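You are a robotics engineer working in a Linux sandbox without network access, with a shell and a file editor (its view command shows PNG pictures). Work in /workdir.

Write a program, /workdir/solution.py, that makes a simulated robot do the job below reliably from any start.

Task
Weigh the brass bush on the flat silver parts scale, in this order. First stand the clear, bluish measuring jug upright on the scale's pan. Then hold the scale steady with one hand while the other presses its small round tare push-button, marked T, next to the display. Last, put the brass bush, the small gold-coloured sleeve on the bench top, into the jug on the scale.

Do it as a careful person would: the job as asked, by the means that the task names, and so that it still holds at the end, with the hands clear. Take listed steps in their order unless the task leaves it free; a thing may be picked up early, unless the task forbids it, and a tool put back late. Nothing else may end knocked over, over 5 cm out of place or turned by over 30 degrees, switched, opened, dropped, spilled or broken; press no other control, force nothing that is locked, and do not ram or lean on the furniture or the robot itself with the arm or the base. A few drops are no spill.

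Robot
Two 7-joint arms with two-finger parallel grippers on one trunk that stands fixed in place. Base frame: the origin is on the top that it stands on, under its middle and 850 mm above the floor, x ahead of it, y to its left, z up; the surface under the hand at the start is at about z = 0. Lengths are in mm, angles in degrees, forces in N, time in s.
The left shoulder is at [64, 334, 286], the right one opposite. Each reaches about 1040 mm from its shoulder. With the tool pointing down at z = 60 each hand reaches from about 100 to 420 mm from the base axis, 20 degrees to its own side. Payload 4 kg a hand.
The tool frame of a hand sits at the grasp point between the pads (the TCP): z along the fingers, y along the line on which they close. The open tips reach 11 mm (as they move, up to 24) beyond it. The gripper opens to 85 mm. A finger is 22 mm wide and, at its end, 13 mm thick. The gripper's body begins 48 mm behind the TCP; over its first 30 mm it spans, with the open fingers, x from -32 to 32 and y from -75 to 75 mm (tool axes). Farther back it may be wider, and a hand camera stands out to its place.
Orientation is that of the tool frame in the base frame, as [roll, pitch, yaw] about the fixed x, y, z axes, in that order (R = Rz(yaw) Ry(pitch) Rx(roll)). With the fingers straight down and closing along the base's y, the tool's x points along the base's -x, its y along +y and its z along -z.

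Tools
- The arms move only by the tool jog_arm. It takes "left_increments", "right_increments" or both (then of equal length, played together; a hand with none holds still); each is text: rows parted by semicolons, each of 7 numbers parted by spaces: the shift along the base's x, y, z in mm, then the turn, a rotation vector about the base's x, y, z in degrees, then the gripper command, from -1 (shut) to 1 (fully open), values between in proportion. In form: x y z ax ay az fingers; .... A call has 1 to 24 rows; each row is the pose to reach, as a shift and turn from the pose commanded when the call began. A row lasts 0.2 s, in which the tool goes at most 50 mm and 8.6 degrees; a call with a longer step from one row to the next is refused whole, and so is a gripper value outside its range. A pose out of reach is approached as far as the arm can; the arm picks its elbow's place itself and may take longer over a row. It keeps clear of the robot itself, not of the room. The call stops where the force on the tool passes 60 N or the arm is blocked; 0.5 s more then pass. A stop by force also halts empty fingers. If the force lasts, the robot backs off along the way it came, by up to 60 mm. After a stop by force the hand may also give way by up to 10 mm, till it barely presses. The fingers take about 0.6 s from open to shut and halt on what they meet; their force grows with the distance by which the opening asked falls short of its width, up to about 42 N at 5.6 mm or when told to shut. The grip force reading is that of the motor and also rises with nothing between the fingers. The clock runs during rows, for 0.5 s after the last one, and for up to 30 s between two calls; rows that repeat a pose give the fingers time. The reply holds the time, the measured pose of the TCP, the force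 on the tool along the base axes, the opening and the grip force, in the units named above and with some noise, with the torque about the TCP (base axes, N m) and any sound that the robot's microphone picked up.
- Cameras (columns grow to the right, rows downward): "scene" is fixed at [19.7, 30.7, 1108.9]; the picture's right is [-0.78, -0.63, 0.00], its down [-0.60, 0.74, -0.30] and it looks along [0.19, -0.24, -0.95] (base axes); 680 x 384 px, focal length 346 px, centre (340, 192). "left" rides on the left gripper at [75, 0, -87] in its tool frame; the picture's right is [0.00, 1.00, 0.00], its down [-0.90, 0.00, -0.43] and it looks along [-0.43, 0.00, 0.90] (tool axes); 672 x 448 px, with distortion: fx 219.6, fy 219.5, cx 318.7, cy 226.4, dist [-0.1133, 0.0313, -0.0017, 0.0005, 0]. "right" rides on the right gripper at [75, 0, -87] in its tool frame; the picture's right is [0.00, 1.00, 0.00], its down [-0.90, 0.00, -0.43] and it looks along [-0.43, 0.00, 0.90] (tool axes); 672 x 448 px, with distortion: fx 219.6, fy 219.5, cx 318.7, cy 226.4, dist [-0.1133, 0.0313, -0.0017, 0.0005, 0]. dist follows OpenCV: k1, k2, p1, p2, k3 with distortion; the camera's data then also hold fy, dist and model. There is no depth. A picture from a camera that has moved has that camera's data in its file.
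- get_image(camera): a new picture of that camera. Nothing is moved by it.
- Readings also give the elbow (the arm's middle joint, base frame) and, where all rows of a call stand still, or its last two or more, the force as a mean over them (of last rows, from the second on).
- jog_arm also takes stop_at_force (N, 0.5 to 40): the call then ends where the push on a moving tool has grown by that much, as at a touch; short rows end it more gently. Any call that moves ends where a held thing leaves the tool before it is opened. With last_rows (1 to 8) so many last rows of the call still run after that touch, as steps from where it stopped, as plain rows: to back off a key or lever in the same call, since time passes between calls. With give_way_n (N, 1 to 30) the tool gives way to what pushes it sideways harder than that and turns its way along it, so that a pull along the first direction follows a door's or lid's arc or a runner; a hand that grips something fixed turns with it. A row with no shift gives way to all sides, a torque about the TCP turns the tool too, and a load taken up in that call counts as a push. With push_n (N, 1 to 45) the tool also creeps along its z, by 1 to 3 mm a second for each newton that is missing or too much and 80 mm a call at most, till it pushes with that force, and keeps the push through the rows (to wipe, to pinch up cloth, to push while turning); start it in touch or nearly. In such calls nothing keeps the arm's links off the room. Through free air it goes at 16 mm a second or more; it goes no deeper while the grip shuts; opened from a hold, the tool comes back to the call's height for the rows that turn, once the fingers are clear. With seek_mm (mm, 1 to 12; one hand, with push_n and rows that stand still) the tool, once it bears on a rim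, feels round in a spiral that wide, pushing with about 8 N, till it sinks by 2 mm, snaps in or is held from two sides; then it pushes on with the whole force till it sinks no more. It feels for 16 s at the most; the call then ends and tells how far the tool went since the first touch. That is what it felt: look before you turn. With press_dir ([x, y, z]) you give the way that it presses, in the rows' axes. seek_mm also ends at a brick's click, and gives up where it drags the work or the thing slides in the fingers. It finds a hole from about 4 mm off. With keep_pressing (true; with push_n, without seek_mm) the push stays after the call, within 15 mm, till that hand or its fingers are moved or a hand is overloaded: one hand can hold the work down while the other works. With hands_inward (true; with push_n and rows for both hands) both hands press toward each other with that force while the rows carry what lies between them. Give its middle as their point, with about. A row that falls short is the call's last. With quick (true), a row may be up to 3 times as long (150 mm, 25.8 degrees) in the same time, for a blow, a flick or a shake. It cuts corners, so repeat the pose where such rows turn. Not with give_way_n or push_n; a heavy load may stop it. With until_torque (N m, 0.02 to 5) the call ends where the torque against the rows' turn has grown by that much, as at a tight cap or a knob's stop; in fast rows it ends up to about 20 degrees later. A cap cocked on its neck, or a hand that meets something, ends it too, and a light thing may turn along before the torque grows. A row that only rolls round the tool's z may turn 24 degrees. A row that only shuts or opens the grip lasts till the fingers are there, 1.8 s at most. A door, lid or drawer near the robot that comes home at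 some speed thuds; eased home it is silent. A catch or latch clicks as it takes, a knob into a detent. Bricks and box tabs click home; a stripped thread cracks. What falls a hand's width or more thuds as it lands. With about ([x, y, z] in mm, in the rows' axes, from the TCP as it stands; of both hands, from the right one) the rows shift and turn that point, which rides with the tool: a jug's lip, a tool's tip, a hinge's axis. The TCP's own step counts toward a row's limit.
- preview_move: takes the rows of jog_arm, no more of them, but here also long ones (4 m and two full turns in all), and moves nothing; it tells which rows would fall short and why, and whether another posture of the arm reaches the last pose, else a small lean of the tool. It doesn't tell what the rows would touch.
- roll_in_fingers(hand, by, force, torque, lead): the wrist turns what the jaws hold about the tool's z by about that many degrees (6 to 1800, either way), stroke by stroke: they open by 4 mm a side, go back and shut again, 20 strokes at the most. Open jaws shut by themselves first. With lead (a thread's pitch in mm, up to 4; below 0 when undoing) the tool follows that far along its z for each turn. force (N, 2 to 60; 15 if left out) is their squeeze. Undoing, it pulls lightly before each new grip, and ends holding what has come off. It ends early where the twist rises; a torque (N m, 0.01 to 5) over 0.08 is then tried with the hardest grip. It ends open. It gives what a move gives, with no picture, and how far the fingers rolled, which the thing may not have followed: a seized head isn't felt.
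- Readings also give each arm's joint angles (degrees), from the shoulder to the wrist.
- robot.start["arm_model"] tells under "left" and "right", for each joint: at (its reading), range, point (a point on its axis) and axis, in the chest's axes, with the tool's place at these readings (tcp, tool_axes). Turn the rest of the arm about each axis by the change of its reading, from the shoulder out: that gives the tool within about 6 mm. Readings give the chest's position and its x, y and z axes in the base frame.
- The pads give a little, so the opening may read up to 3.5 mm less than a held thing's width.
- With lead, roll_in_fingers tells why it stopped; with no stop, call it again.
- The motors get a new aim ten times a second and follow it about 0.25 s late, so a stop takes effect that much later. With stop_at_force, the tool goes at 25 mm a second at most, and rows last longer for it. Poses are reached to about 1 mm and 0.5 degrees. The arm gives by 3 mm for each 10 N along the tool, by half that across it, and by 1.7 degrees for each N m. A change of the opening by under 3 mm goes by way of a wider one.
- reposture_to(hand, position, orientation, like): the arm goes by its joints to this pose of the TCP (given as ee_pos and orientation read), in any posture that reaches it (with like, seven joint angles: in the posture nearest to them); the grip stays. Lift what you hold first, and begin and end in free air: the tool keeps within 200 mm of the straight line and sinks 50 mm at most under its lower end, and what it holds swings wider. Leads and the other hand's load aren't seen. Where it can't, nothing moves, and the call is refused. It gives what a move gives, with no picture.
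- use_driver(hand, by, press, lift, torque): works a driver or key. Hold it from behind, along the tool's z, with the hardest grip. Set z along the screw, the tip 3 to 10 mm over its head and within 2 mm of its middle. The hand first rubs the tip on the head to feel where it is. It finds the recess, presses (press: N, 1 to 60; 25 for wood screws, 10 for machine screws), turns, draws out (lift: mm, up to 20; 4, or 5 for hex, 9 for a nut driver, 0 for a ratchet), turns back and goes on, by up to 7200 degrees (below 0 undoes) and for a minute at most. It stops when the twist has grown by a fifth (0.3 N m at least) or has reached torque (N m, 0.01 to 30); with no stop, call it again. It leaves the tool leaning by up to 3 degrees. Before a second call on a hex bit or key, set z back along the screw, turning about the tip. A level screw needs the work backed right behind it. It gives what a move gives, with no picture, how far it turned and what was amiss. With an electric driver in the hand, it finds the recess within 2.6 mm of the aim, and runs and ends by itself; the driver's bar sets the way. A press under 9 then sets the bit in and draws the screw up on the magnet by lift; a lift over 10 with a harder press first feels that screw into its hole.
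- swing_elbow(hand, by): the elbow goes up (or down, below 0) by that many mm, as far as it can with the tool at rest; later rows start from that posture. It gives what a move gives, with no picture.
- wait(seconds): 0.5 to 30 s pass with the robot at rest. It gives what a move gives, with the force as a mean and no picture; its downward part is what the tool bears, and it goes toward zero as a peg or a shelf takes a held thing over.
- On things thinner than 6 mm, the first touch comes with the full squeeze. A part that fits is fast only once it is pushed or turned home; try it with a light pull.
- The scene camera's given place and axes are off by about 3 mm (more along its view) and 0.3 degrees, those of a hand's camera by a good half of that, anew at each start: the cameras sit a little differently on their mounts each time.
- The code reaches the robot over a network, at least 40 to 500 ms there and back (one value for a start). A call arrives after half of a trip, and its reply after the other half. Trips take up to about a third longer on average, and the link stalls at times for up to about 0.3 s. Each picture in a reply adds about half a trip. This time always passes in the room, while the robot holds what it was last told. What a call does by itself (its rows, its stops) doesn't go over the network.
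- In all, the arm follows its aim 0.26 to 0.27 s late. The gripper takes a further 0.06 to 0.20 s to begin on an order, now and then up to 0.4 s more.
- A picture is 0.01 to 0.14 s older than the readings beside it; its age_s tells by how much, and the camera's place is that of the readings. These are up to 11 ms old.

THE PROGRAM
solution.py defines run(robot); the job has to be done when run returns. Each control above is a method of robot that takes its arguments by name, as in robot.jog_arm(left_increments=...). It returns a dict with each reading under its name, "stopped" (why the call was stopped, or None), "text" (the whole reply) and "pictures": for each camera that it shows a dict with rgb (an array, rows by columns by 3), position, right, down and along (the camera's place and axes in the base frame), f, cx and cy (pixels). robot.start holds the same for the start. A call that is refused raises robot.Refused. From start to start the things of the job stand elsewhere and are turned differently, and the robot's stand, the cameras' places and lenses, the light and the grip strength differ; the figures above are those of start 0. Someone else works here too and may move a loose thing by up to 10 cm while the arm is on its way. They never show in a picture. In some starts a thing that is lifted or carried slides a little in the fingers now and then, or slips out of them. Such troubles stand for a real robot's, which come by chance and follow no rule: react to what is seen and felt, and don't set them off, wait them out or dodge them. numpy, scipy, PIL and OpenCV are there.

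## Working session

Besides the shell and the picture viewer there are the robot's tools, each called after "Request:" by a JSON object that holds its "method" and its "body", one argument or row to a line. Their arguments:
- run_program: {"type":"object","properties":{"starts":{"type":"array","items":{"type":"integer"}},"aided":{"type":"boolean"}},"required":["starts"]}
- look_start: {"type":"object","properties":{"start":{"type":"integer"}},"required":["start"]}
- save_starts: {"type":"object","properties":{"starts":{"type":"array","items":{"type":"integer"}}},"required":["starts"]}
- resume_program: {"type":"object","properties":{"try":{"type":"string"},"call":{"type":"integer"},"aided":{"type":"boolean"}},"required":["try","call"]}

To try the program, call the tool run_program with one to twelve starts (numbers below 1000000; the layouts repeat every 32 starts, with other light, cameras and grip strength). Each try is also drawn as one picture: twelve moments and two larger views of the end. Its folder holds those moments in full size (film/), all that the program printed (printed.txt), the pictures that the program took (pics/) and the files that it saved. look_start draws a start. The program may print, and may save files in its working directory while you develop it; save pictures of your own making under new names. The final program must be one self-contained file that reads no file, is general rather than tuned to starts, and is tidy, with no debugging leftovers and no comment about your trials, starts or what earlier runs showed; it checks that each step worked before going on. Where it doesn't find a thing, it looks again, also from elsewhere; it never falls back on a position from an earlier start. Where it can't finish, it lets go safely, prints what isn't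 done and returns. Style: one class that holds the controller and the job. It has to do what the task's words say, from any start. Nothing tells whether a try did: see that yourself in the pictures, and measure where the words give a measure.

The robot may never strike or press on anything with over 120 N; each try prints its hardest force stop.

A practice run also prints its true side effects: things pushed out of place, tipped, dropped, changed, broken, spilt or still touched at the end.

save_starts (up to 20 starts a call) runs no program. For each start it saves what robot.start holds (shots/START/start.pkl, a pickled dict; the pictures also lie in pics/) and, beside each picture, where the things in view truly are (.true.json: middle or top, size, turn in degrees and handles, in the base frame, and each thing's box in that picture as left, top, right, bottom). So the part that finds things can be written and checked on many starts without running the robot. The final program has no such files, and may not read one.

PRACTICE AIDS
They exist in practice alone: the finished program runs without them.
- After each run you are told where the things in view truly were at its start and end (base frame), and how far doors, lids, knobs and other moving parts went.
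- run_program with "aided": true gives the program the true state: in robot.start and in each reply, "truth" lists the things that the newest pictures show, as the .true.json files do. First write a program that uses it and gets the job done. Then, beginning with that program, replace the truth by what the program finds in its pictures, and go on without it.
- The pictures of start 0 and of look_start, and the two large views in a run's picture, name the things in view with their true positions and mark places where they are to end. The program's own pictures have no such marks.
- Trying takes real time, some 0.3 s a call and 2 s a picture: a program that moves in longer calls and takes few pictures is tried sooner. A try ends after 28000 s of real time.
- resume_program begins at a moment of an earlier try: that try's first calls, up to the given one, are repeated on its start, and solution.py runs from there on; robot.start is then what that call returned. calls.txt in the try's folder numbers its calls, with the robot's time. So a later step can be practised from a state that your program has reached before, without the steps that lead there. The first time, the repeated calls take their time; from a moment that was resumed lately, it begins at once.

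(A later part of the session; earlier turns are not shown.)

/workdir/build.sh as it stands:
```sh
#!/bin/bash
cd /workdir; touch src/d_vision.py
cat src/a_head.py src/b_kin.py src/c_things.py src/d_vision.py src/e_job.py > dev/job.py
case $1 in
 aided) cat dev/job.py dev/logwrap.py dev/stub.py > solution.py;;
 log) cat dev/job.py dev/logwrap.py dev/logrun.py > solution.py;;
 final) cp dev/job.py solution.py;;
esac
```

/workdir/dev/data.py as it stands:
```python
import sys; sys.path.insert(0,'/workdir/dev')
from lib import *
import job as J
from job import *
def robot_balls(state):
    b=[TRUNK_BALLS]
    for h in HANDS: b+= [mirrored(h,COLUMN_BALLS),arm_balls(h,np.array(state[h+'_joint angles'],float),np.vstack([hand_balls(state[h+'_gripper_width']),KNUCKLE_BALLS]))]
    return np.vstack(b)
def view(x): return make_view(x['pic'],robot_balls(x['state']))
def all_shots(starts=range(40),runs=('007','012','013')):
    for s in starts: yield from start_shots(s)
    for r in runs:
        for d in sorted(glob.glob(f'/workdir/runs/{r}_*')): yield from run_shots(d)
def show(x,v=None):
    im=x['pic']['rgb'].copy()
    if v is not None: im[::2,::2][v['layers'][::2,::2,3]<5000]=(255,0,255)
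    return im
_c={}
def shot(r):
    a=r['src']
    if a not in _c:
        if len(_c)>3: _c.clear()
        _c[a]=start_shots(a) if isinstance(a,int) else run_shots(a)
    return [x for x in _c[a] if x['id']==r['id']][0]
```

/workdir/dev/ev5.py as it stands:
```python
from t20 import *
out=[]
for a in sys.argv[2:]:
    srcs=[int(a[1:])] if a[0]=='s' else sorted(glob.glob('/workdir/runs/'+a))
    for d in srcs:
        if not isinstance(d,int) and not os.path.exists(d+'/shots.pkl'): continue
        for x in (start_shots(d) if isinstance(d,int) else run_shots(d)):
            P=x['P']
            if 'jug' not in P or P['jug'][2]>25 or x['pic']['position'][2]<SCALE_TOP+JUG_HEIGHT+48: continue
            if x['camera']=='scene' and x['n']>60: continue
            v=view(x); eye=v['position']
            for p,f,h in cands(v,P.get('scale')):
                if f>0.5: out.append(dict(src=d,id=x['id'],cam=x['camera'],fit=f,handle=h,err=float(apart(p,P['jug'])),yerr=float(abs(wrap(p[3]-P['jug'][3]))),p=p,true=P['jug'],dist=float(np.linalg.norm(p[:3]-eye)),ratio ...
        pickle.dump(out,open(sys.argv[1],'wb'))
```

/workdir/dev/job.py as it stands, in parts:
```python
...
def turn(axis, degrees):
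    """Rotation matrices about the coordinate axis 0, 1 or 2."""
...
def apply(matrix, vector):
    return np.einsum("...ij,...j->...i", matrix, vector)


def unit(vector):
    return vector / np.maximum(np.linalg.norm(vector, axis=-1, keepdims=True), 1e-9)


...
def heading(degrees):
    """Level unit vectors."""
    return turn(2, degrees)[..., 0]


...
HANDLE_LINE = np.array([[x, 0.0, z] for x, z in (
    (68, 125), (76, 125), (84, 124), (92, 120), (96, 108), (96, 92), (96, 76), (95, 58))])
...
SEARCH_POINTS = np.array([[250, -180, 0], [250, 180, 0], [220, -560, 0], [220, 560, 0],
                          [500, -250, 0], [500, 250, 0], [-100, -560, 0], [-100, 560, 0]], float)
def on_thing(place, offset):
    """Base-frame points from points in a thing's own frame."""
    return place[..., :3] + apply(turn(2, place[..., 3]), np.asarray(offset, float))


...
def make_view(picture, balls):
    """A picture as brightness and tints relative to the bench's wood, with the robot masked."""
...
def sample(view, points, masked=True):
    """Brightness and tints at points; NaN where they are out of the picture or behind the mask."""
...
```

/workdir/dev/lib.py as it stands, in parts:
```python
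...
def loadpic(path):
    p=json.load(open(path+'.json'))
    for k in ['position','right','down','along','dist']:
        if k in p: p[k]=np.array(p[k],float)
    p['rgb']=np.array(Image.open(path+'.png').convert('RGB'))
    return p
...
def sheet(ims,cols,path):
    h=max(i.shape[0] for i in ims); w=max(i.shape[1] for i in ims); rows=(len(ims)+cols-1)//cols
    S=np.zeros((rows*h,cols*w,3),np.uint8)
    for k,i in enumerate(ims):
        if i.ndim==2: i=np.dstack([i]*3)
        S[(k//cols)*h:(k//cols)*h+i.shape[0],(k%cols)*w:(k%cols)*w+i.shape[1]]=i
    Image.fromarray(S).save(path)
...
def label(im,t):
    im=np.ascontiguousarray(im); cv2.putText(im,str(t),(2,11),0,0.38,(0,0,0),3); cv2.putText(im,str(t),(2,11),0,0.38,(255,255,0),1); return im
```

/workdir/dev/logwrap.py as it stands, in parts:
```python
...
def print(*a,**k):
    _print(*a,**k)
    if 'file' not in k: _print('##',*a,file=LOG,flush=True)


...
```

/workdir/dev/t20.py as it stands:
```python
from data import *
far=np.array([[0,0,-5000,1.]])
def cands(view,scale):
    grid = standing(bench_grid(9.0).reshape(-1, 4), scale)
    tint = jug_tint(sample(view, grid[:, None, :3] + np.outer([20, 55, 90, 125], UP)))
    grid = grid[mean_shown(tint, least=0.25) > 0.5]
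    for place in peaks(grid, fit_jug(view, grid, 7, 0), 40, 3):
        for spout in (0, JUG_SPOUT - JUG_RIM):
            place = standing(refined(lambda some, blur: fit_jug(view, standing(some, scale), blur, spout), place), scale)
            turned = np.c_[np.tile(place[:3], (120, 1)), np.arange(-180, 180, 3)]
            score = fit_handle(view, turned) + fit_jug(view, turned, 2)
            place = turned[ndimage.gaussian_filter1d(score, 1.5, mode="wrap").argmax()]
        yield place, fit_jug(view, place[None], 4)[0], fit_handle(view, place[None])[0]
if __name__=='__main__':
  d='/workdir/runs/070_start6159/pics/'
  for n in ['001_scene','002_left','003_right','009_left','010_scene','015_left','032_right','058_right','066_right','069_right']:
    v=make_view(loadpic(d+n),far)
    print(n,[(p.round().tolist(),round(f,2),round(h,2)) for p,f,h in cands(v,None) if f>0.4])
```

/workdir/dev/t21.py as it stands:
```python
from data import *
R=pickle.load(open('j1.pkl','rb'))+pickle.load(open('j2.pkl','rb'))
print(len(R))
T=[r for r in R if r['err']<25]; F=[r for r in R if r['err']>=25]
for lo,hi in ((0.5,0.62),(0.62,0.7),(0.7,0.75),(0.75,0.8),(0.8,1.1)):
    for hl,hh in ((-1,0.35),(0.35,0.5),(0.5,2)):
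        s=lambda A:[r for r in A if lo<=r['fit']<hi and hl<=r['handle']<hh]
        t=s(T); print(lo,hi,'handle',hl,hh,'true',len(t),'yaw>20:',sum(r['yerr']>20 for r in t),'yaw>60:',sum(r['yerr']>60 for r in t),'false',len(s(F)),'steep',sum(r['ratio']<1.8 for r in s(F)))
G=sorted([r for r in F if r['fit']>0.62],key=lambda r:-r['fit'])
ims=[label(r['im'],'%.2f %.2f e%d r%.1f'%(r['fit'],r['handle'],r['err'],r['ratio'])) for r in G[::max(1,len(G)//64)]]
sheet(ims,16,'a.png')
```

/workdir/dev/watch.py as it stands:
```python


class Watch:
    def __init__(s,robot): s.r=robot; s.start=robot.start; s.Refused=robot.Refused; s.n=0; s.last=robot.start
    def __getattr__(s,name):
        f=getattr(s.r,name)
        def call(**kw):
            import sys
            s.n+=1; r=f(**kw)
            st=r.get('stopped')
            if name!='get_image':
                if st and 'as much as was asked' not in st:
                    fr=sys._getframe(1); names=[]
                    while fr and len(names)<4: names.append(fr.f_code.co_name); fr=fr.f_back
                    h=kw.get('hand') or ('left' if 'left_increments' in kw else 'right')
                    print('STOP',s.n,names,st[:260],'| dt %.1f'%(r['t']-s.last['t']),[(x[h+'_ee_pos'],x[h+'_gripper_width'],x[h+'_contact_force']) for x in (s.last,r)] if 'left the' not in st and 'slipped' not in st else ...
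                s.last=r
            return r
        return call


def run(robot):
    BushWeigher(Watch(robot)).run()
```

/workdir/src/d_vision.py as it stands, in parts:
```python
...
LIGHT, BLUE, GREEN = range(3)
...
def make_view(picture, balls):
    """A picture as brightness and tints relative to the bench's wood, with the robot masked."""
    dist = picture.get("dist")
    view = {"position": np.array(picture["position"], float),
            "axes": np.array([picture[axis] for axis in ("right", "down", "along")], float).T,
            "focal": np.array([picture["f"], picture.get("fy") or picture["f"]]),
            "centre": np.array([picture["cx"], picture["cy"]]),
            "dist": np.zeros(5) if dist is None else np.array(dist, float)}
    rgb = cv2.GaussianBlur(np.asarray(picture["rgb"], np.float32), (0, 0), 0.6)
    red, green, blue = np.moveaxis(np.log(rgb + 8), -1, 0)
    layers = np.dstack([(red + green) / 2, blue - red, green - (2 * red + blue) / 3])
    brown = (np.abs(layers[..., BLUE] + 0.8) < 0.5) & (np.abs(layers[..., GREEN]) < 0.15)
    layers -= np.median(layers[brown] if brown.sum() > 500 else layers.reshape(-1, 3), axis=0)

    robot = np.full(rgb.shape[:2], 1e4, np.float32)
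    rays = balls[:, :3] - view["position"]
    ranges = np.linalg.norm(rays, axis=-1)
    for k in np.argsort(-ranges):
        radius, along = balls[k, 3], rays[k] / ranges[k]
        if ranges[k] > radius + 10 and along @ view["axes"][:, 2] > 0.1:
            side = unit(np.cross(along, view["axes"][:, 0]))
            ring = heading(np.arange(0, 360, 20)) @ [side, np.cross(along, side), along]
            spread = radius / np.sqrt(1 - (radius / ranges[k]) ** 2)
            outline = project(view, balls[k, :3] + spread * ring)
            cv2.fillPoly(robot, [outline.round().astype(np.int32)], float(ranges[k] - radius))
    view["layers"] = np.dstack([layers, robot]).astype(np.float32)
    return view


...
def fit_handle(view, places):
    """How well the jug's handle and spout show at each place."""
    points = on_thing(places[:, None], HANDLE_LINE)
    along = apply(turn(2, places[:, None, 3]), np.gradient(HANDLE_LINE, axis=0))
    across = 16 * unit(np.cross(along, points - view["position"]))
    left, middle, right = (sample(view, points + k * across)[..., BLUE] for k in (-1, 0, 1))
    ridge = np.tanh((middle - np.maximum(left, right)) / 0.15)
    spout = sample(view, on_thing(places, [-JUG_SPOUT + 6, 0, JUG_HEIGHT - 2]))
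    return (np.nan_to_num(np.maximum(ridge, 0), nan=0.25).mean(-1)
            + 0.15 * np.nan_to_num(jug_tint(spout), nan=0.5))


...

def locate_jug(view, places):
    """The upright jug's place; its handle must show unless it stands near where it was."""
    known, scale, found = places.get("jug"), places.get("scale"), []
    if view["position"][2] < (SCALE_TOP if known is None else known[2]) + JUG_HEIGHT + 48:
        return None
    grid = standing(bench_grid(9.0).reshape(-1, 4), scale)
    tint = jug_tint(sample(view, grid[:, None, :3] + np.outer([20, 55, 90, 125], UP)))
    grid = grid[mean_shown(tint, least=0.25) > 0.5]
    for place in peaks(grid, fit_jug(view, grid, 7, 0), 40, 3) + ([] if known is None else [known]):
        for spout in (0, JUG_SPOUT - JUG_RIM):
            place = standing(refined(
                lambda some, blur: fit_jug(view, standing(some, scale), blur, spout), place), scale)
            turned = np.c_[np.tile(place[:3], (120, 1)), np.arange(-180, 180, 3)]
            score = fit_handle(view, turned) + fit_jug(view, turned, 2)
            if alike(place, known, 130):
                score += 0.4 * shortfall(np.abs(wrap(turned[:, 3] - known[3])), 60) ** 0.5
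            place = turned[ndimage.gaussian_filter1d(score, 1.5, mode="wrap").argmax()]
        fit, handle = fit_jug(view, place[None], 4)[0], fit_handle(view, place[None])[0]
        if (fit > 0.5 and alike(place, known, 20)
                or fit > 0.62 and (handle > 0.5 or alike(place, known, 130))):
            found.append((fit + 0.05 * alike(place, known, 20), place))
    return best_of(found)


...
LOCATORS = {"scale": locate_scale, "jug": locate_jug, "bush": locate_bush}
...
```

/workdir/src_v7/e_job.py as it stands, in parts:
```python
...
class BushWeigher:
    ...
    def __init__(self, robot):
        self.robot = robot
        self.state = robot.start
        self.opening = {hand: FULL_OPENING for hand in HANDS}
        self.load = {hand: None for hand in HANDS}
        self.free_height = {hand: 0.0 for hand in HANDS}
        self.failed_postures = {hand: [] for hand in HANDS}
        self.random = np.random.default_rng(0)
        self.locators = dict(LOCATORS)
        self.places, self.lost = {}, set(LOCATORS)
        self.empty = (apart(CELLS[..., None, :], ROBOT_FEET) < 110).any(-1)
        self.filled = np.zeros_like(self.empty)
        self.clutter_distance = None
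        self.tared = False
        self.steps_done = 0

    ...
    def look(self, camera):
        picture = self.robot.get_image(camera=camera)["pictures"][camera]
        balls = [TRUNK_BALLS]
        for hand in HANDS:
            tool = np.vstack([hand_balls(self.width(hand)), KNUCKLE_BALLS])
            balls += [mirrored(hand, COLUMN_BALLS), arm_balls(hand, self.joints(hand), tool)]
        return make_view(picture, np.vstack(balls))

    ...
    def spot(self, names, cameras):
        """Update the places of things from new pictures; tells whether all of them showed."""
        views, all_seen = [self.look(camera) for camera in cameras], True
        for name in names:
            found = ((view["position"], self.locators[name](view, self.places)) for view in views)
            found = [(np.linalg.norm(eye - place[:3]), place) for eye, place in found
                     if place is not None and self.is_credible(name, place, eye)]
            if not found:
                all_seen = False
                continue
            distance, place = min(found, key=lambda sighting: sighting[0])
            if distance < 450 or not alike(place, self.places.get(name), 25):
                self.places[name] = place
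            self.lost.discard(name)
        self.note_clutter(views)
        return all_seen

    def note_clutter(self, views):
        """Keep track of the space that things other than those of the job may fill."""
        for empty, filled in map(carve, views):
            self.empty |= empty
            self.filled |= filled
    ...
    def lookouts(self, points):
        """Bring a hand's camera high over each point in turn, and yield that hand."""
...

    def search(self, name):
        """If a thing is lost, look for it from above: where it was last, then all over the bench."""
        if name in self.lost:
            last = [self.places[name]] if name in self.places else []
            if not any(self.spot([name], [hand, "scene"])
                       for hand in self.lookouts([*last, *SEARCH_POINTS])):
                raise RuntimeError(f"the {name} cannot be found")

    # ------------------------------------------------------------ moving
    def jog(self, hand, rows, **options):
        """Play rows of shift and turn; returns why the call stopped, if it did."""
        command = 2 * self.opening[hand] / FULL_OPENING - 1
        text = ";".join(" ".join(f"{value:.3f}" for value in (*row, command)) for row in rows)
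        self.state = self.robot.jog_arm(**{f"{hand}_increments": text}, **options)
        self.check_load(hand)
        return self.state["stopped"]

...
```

View /workdir/dev/a.png

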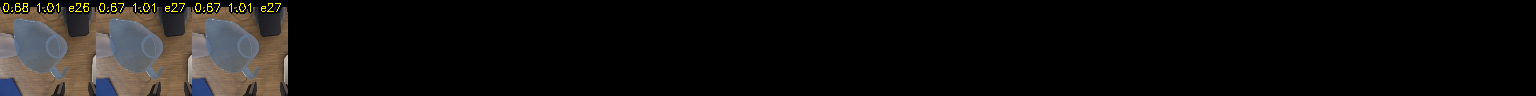

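```bash
cd /workdir/dev; cat > t22.py <<'E'
from data import *
far=np.array([[0,0,-5000,1.]])
d='/workdir/runs/070_start6159/pics/'
np.set_printoptions(precision=2,suppress=True,linewidth=200)
P=np.array([[357.,-337,0,-87]])
for n in ['001_scene','002_left','009_left','032_right','058_right']:
    view=make_view(loadpic(d+n),far); places=P
    points = on_thing(places[:, None], HANDLE_LINE)
    along = apply(turn(2, places[:, None, 3]), np.gradient(HANDLE_LINE, axis=0))
    across = 16 * unit(np.cross(along, points - view["position"]))
    print(n)
    for k in (-1,0,1):
        s=sample(view, points + k * across)[0]; print('  ',k,'L',s[:,0],'B',s[:,1])
E
python3 t22.py
```

```text
001_scene
   -1 L [-0.1  -0.13 -0.15 -0.11  0.02 -0.02 -0.07 -0.09] B [0.61 0.72 0.75 0.64 0.74 0.64 0.61 0.67]
   0 L [ 0.09  0.02  0.06 -0.   -0.18 -0.15 -0.13 -0.12] B [0.78 0.74 0.82 0.82 0.79 0.75 0.74 0.73]
   1 L [-0.09 -0.14 -0.43 -0.67 -0.66 -0.67 -0.35 -0.14] B [ 0.44  0.37  0.9   1.44  1.45  1.24  0.08 -0.03]
002_left
   -1 L [-0.13 -0.13 -0.12 -0.12 -0.11 -0.13 -0.13 -0.13] B [0.89 0.89 0.88 0.89 0.87 0.87 0.88 0.89]
   0 L [-0.09 -0.06  0.    0.04 -0.07 -0.09 -0.08 -0.09] B [0.9  0.88 0.84 0.81 0.89 0.9  0.89 0.9 ]
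   1 L [-0.12 -0.13 -0.68 -0.64 -0.14 -0.15 -0.15 -0.15] B [0.87 0.89 1.31 1.25 0.89 0.9  0.91 0.9 ]
009_left
   -1 L [-0.04  0.02 -0.13  0.    0.06 -0.03 -0.07 -0.03] B [0.87 0.83 0.87 0.87 0.83 0.87 0.77 0.74]
   0 L [ 0.01  0.07  0.08  0.04  0.06  0.03 -0.04 -0.03] B [0.87 0.82 0.82 0.82 0.82 0.85 0.86 0.84]
   1 L [-0.04 -0.63 -0.61 -0.68 -0.64 -0.65 -0.05 -0.1 ] B [0.87 1.31 1.28 1.37 1.32 1.34 0.87 0.75]
032_right
   -1 L [-0.8  -0.58 -0.61 -0.77 -0.74 -0.72 -0.75 -0.33] B [ 0.98  1.2   1.19  1.43  1.45  1.44  1.34 -0.02]
   0 L [-0.02 -0.05  0.01  0.04 -0.18 -0.16 -0.14 -0.1 ] B [0.83 0.87 0.87 0.85 0.88 0.91 0.8  0.78]
   1 L [-0.1  -0.15 -0.16 -0.16 -0.06 -0.03 -0.09 -0.08] B [0.76 0.81 0.9  0.77 0.86 0.78 0.71 0.68]
058_right
   -1 L [-0.17 -0.08  0.03 -0.05  0.08  0.13  0.13  0.12] B [ 0.01 -0.01  0.39  0.36  0.79  0.81  0.81  0.81]
   0 L [0.05 0.07 0.18 0.36 0.18 0.3  0.2  0.17] B [0.79 0.79 0.86 0.76 0.77 0.76 0.8  0.85]
   1 L [-0.03 -0.03 -0.04 -0.06 -0.06  0.02 -0.02 -0.1 ] B [ 0.03  0.01  0.01  0.01 -0.03  0.04  0.03  0.01]
```

```bash
cd /workdir; python3 - <<'E'
p='src/d_vision.py'; s=open(p).read()
old='''    left, middle, right = (sample(view, points + k * across)[..., BLUE] for k in (-1, 0, 1))
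    ridge'''
new='''    blue = np.array([sample(view, points + k * across)[..., BLUE] for k in (-1, 0, 1)])
    left, middle, right = blue * (blue < 1.15)  # What is deep blue lies behind the jug.
    ridge'''
assert old in s; s=s.replace(old,new)
old='''def locate_jug(view, places):'''
new='''def locate_jug(view, places, least_handle=0.5):'''
assert old in s; s=s.replace(old,new)
old='''(handle > 0.5 or alike'''
new='''(handle > least_handle or alike'''
assert old in s; s=s.replace(old,new)
open(p,'w').write(s)

p='src/e_job.py'; s=open(p).read()
old=s[s.index('    def search(self, name):'):s.index('    # ------------------------------------------------------------ moving')]
new='''    def search_points(self, name):
        """Where a thing was last, then points all over the bench.

        Whenever the newest pictures show the jug but not its handle, a point near it comes first.
        """
        if name in self.places:
            yield self.places[name]
        for index, point in enumerate(SEARCH_POINTS):
            bodies = [locate_jug(view, self.places, 0.0) for view in self.views if name == "jug"]
            bodies = [body for body in bodies if body is not None]
            if bodies:
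                yield bodies[0][:3] + 40 * heading(bodies[0][3] + 135 * index)
            yield point

    def search(self, name):
        """If a thing is lost, look for it from above."""
        if name in self.lost and not any(self.spot([name], [hand, "scene"])
                                         for hand in self.lookouts(self.search_points(name))):
            raise RuntimeError(f"the {name} cannot be found")

'''
s=s.replace(old,new)
old='''        views, all_seen = [self.look(camera) for camera in cameras], True
        for name in names:
            found = ((view["position"], self.locators[name](view, self.places)) for view in views)
'''
new='''        self.views, all_seen = [self.look(camera) for camera in cameras], True
        for name in names:
            locate = self.locators[name]
            found = ((view["position"], locate(view, self.places)) for view in self.views)
'''
assert old in s; s=s.replace(old,new)
old='''        self.note_clutter(views)
        return all_seen

    def note_clutter(self, views):
        """Keep track of the space that things other than those of the job may fill."""
        for empty, filled in map(carve, views):
'''
new='''        self.note_clutter()
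        return all_seen

    def note_clutter(self):
        """Keep track of the space that things other than those of the job may fill."""
        for empty, filled in map(carve, self.views):
'''
assert old in s; s=s.replace(old,new)
old='''        self.places, self.lost = {}, set(LOCATORS)
'''
new='''        self.views, self.places, self.lost = [], {}, set(LOCATORS)
'''
assert old in s; s=s.replace(old,new)
open(p,'w').write(s)
E
./build.sh none; cd dev; export OMP_NUM_THREADS=1 OPENBLAS_NUM_THREADS=1; python3 t20.py | sed 's/np.float64//g; s/np.float32//g'; mv j1.pkl j1_old.pkl; mv j2.pkl j2_old.pkl; (timeout 540 python3 ev5.py j1.pkl $(for i in $(seq 0 39); do echo s$i; done) '007_*' '012_*' '013_*' '017_*' '021_*' '022_*') > c1.log 2>&1 & (timeout 540 python3 ev5.py j2.pkl '018_*' '034_*' '035_*' '037_*' '04*' '05*') > c2.log 2>&1; wait; cat c1.log c2.log; python3 t21.py; python3 - <<'E'
import pickle,numpy as np
for suf in ('_old',''):
    R=pickle.load(open(f'j1{suf}.pkl','rb'))+pickle.load(open(f'j2{suf}.pkl','rb'))
    B={}
    for r in R:
        if r['err']<25 and (r['id'] not in B or r['fit']>B[r['id']]['fit']): B[r['id']]=r
    S=[r for r in B.values() if r['cam']!='scene' and r['ratio']<0.35 and r['dist']>330]
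    print(suf,len(B),'steep high views',len(S),'accepted',sum(r['fit']>0.62 and r['handle']>0.5 for r in S),'wrong yaw among accepted (all)',[(r['id'],round(r['yerr'])) for r in B.values() if r['fit']>0.62 and r['handle']>0.5 and r['yerr']>20])
E
```

```text
001_scene [([358.0, -335.0, 0.0, -84.0], (0.77), (0.6)), ([358.0, -335.0, 0.0, -84.0], (0.77), (0.6))]
002_left [([356.0, -336.0, 0.0, -54.0], (0.82), (0.3)), ([356.0, -336.0, 0.0, -54.0], (0.82), (0.3))]
003_right [([358.0, -336.0, 0.0, -3.0], (0.55), (0.55))]
009_left [([356.0, -337.0, 0.0, -63.0], (0.72), (0.42)), ([356.0, -337.0, 0.0, -63.0], (0.72), (0.42)), ([356.0, -337.0, 0.0, -63.0], (0.72), (0.42))]
010_scene [([358.0, -335.0, 0.0, -84.0], (0.79), (0.64)), ([358.0, -335.0, 0.0, -84.0], (0.79), (0.64))]
015_left [([355.0, -337.0, 0.0, -81.0], (0.86), (0.4)), ([355.0, -337.0, 0.0, -81.0], (0.86), (0.4))]
032_right [([356.0, -336.0, 0.0, -87.0], (0.81), (0.54)), ([356.0, -336.0, 0.0, -87.0], (0.81), (0.54))]
058_right [([358.0, -337.0, 0.0, -87.0], (0.81), (0.68)), ([358.0, -337.0, 0.0, -87.0], (0.81), (0.68))]
066_right [([358.0, -338.0, 0.0, -84.0], (0.68), (0.69)), ([358.0, -338.0, 0.0, -84.0], (0.68), (0.69))]
069_right [([358.0, -338.0, 0.0, -117.0], (0.68), (0.56)), ([357.0, -326.0, 0.0, 54.0], (0.47), (0.2))]
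2075
0.5 0.62 handle -1 0.35 true 14 yaw>20: 12 yaw>60: 11 false 0 steep 0
0.5 0.62 handle 0.35 0.5 true 106 yaw>20: 75 yaw>60: 71 false 1 steep 1
0.5 0.62 handle 0.5 2 true 84 yaw>20: 2 yaw>60: 1 false 0 steep 0
0.62 0.7 handle -1 0.35 true 1 yaw>20: 1 yaw>60: 1 false 0 steep 0
0.62 0.7 handle 0.35 0.5 true 123 yaw>20: 21 yaw>60: 13 false 0 steep 0
0.62 0.7 handle 0.5 2 true 253 yaw>20: 8 yaw>60: 7 false 3 steep 3
0.7 0.75 handle -1 0.35 true 5 yaw>20: 2 yaw>60: 2 false 0 steep 0
0.7 0.75 handle 0.35 0.5 true 80 yaw>20: 14 yaw>60: 8 false 0 steep 0
0.7 0.75 handle 0.5 2 true 253 yaw>20: 1 yaw>60: 1 false 0 steep 0
0.75 0.8 handle -1 0.35 true 11 yaw>20: 5 yaw>60: 0 false 0 steep 0
0.75 0.8 handle 0.35 0.5 true 166 yaw>20: 15 yaw>60: 10 false 0 steep 0
0.75 0.8 handle 0.5 2 true 193 yaw>20: 2 yaw>60: 2 false 0 steep 0
0.8 1.1 handle -1 0.35 true 9 yaw>20: 1 yaw>60: 0 false 0 steep 0
0.8 1.1 handle 0.35 0.5 true 286 yaw>20: 9 yaw>60: 3 false 0 steep 0
0.8 1.1 handle 0.5 2 true 487 yaw>20: 0 yaw>60: 0 false 0 steep 0
_old 1155 steep high views 91 accepted 57 wrong yaw among accepted (all) [('007_1:57s', 179), ('013_13:22l', 163), ('034_1079:60s', 36), ('035_1071:13s', 90), ('047_1071:13s', 90)]
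 1156 steep high views 92 accepted 57 wrong yaw among accepted (all) [('007_1:57s', 179), ('013_13:22l', 163), ('034_1079:60s', 36), ('035_1071:13s', 90), ('047_1071:13s', 90)]
```

```bash
cd /workdir/dev; cat > t23.py <<'E'
from data import *
R=pickle.load(open('j1.pkl','rb'))+pickle.load(open('j2.pkl','rb'))
B={}
for r in R:
    if r['err']<25 and (r['id'] not in B or r['fit']>B[r['id']]['fit']): B[r['id']]=r
S=[r for r in B.values() if r['cam']!='scene' and r['ratio']<0.35 and r['dist']>330]
ims=[label(cv2.resize(r['im'],(128,128)),'%.2f %.2f y%d r%.2f'%(r['fit'],r['handle'],r['yerr'],r['ratio'])) for r in sorted(S,key=lambda r:r['ratio']) if not(r['fit']>0.62 and r['handle']>0.5)]
sheet(ims,12,'a.png')
for lo,hi in ((0,.1),(.1,.2),(.2,.35),(.35,.5),(.5,.8),(.8,1.5)):
    S=[r for r in B.values() if r['cam']!='scene' and lo<=r['ratio']<hi and r['dist']>400]
    print(lo,hi,len(S),sum(r['fit']>0.62 and r['handle']>0.5 for r in S),sum(r['fit']>0.62 for r in S))
E
python3 t23.py
```

```text
0 0.1 3 2 2
0.1 0.2 19 19 19
0.2 0.35 57 34 51
0.35 0.5 25 15 19
0.5 0.8 99 64 95
0.8 1.5 133 40 56
```

View /workdir/dev/a.png

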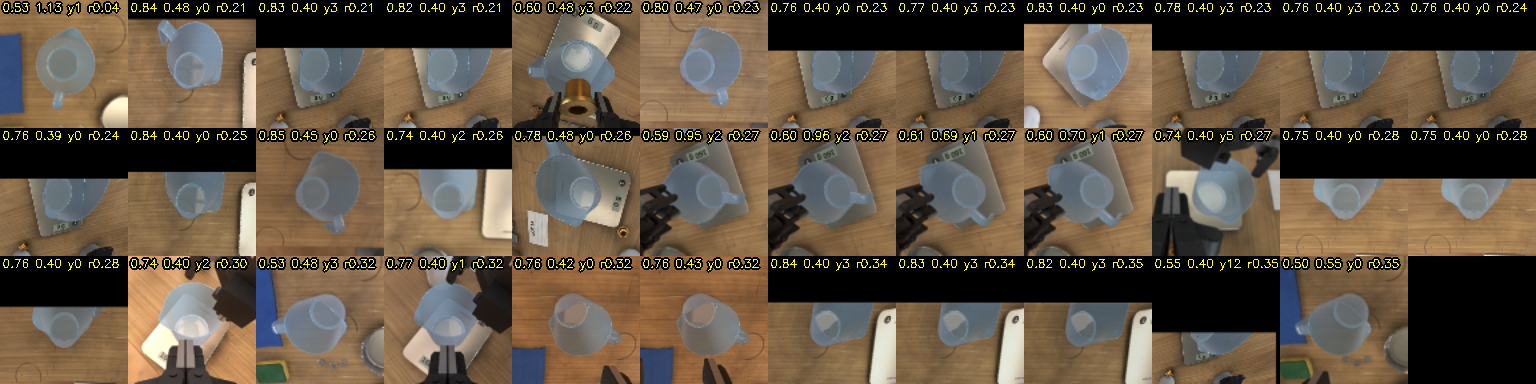

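```bash
cd /workdir; sed -i 's/yield bodies\[0\]\[:3\] + 40 \* heading/yield bodies[0][:3] + 55 * heading/' src/e_job.py; ./build.sh none; cat > dev/inject4.py <<'E'


class Blind(BushWeigher):
    def spot(s,names,cameras):
        if not s.views:
            s.locators['jug']=lambda v,p: None
            r=super().spot(names,cameras); s.locators['jug']=locate_jug; return r
        return super().spot(names,cameras)
    def search_points(s,name):
        for p in super().search_points(name):
            print('look for',name,np.round(p[:2]).tolist()); yield p


def run(robot):
    Blind(Watch(robot)).run()
E
cat dev/job.py dev/watch.py dev/inject4.py > solution.py; grep -n "55 \* heading" solution.py
```

```text
857:                yield bodies[0][:3] + 55 * heading(bodies[0][3] + 135 * index)
```

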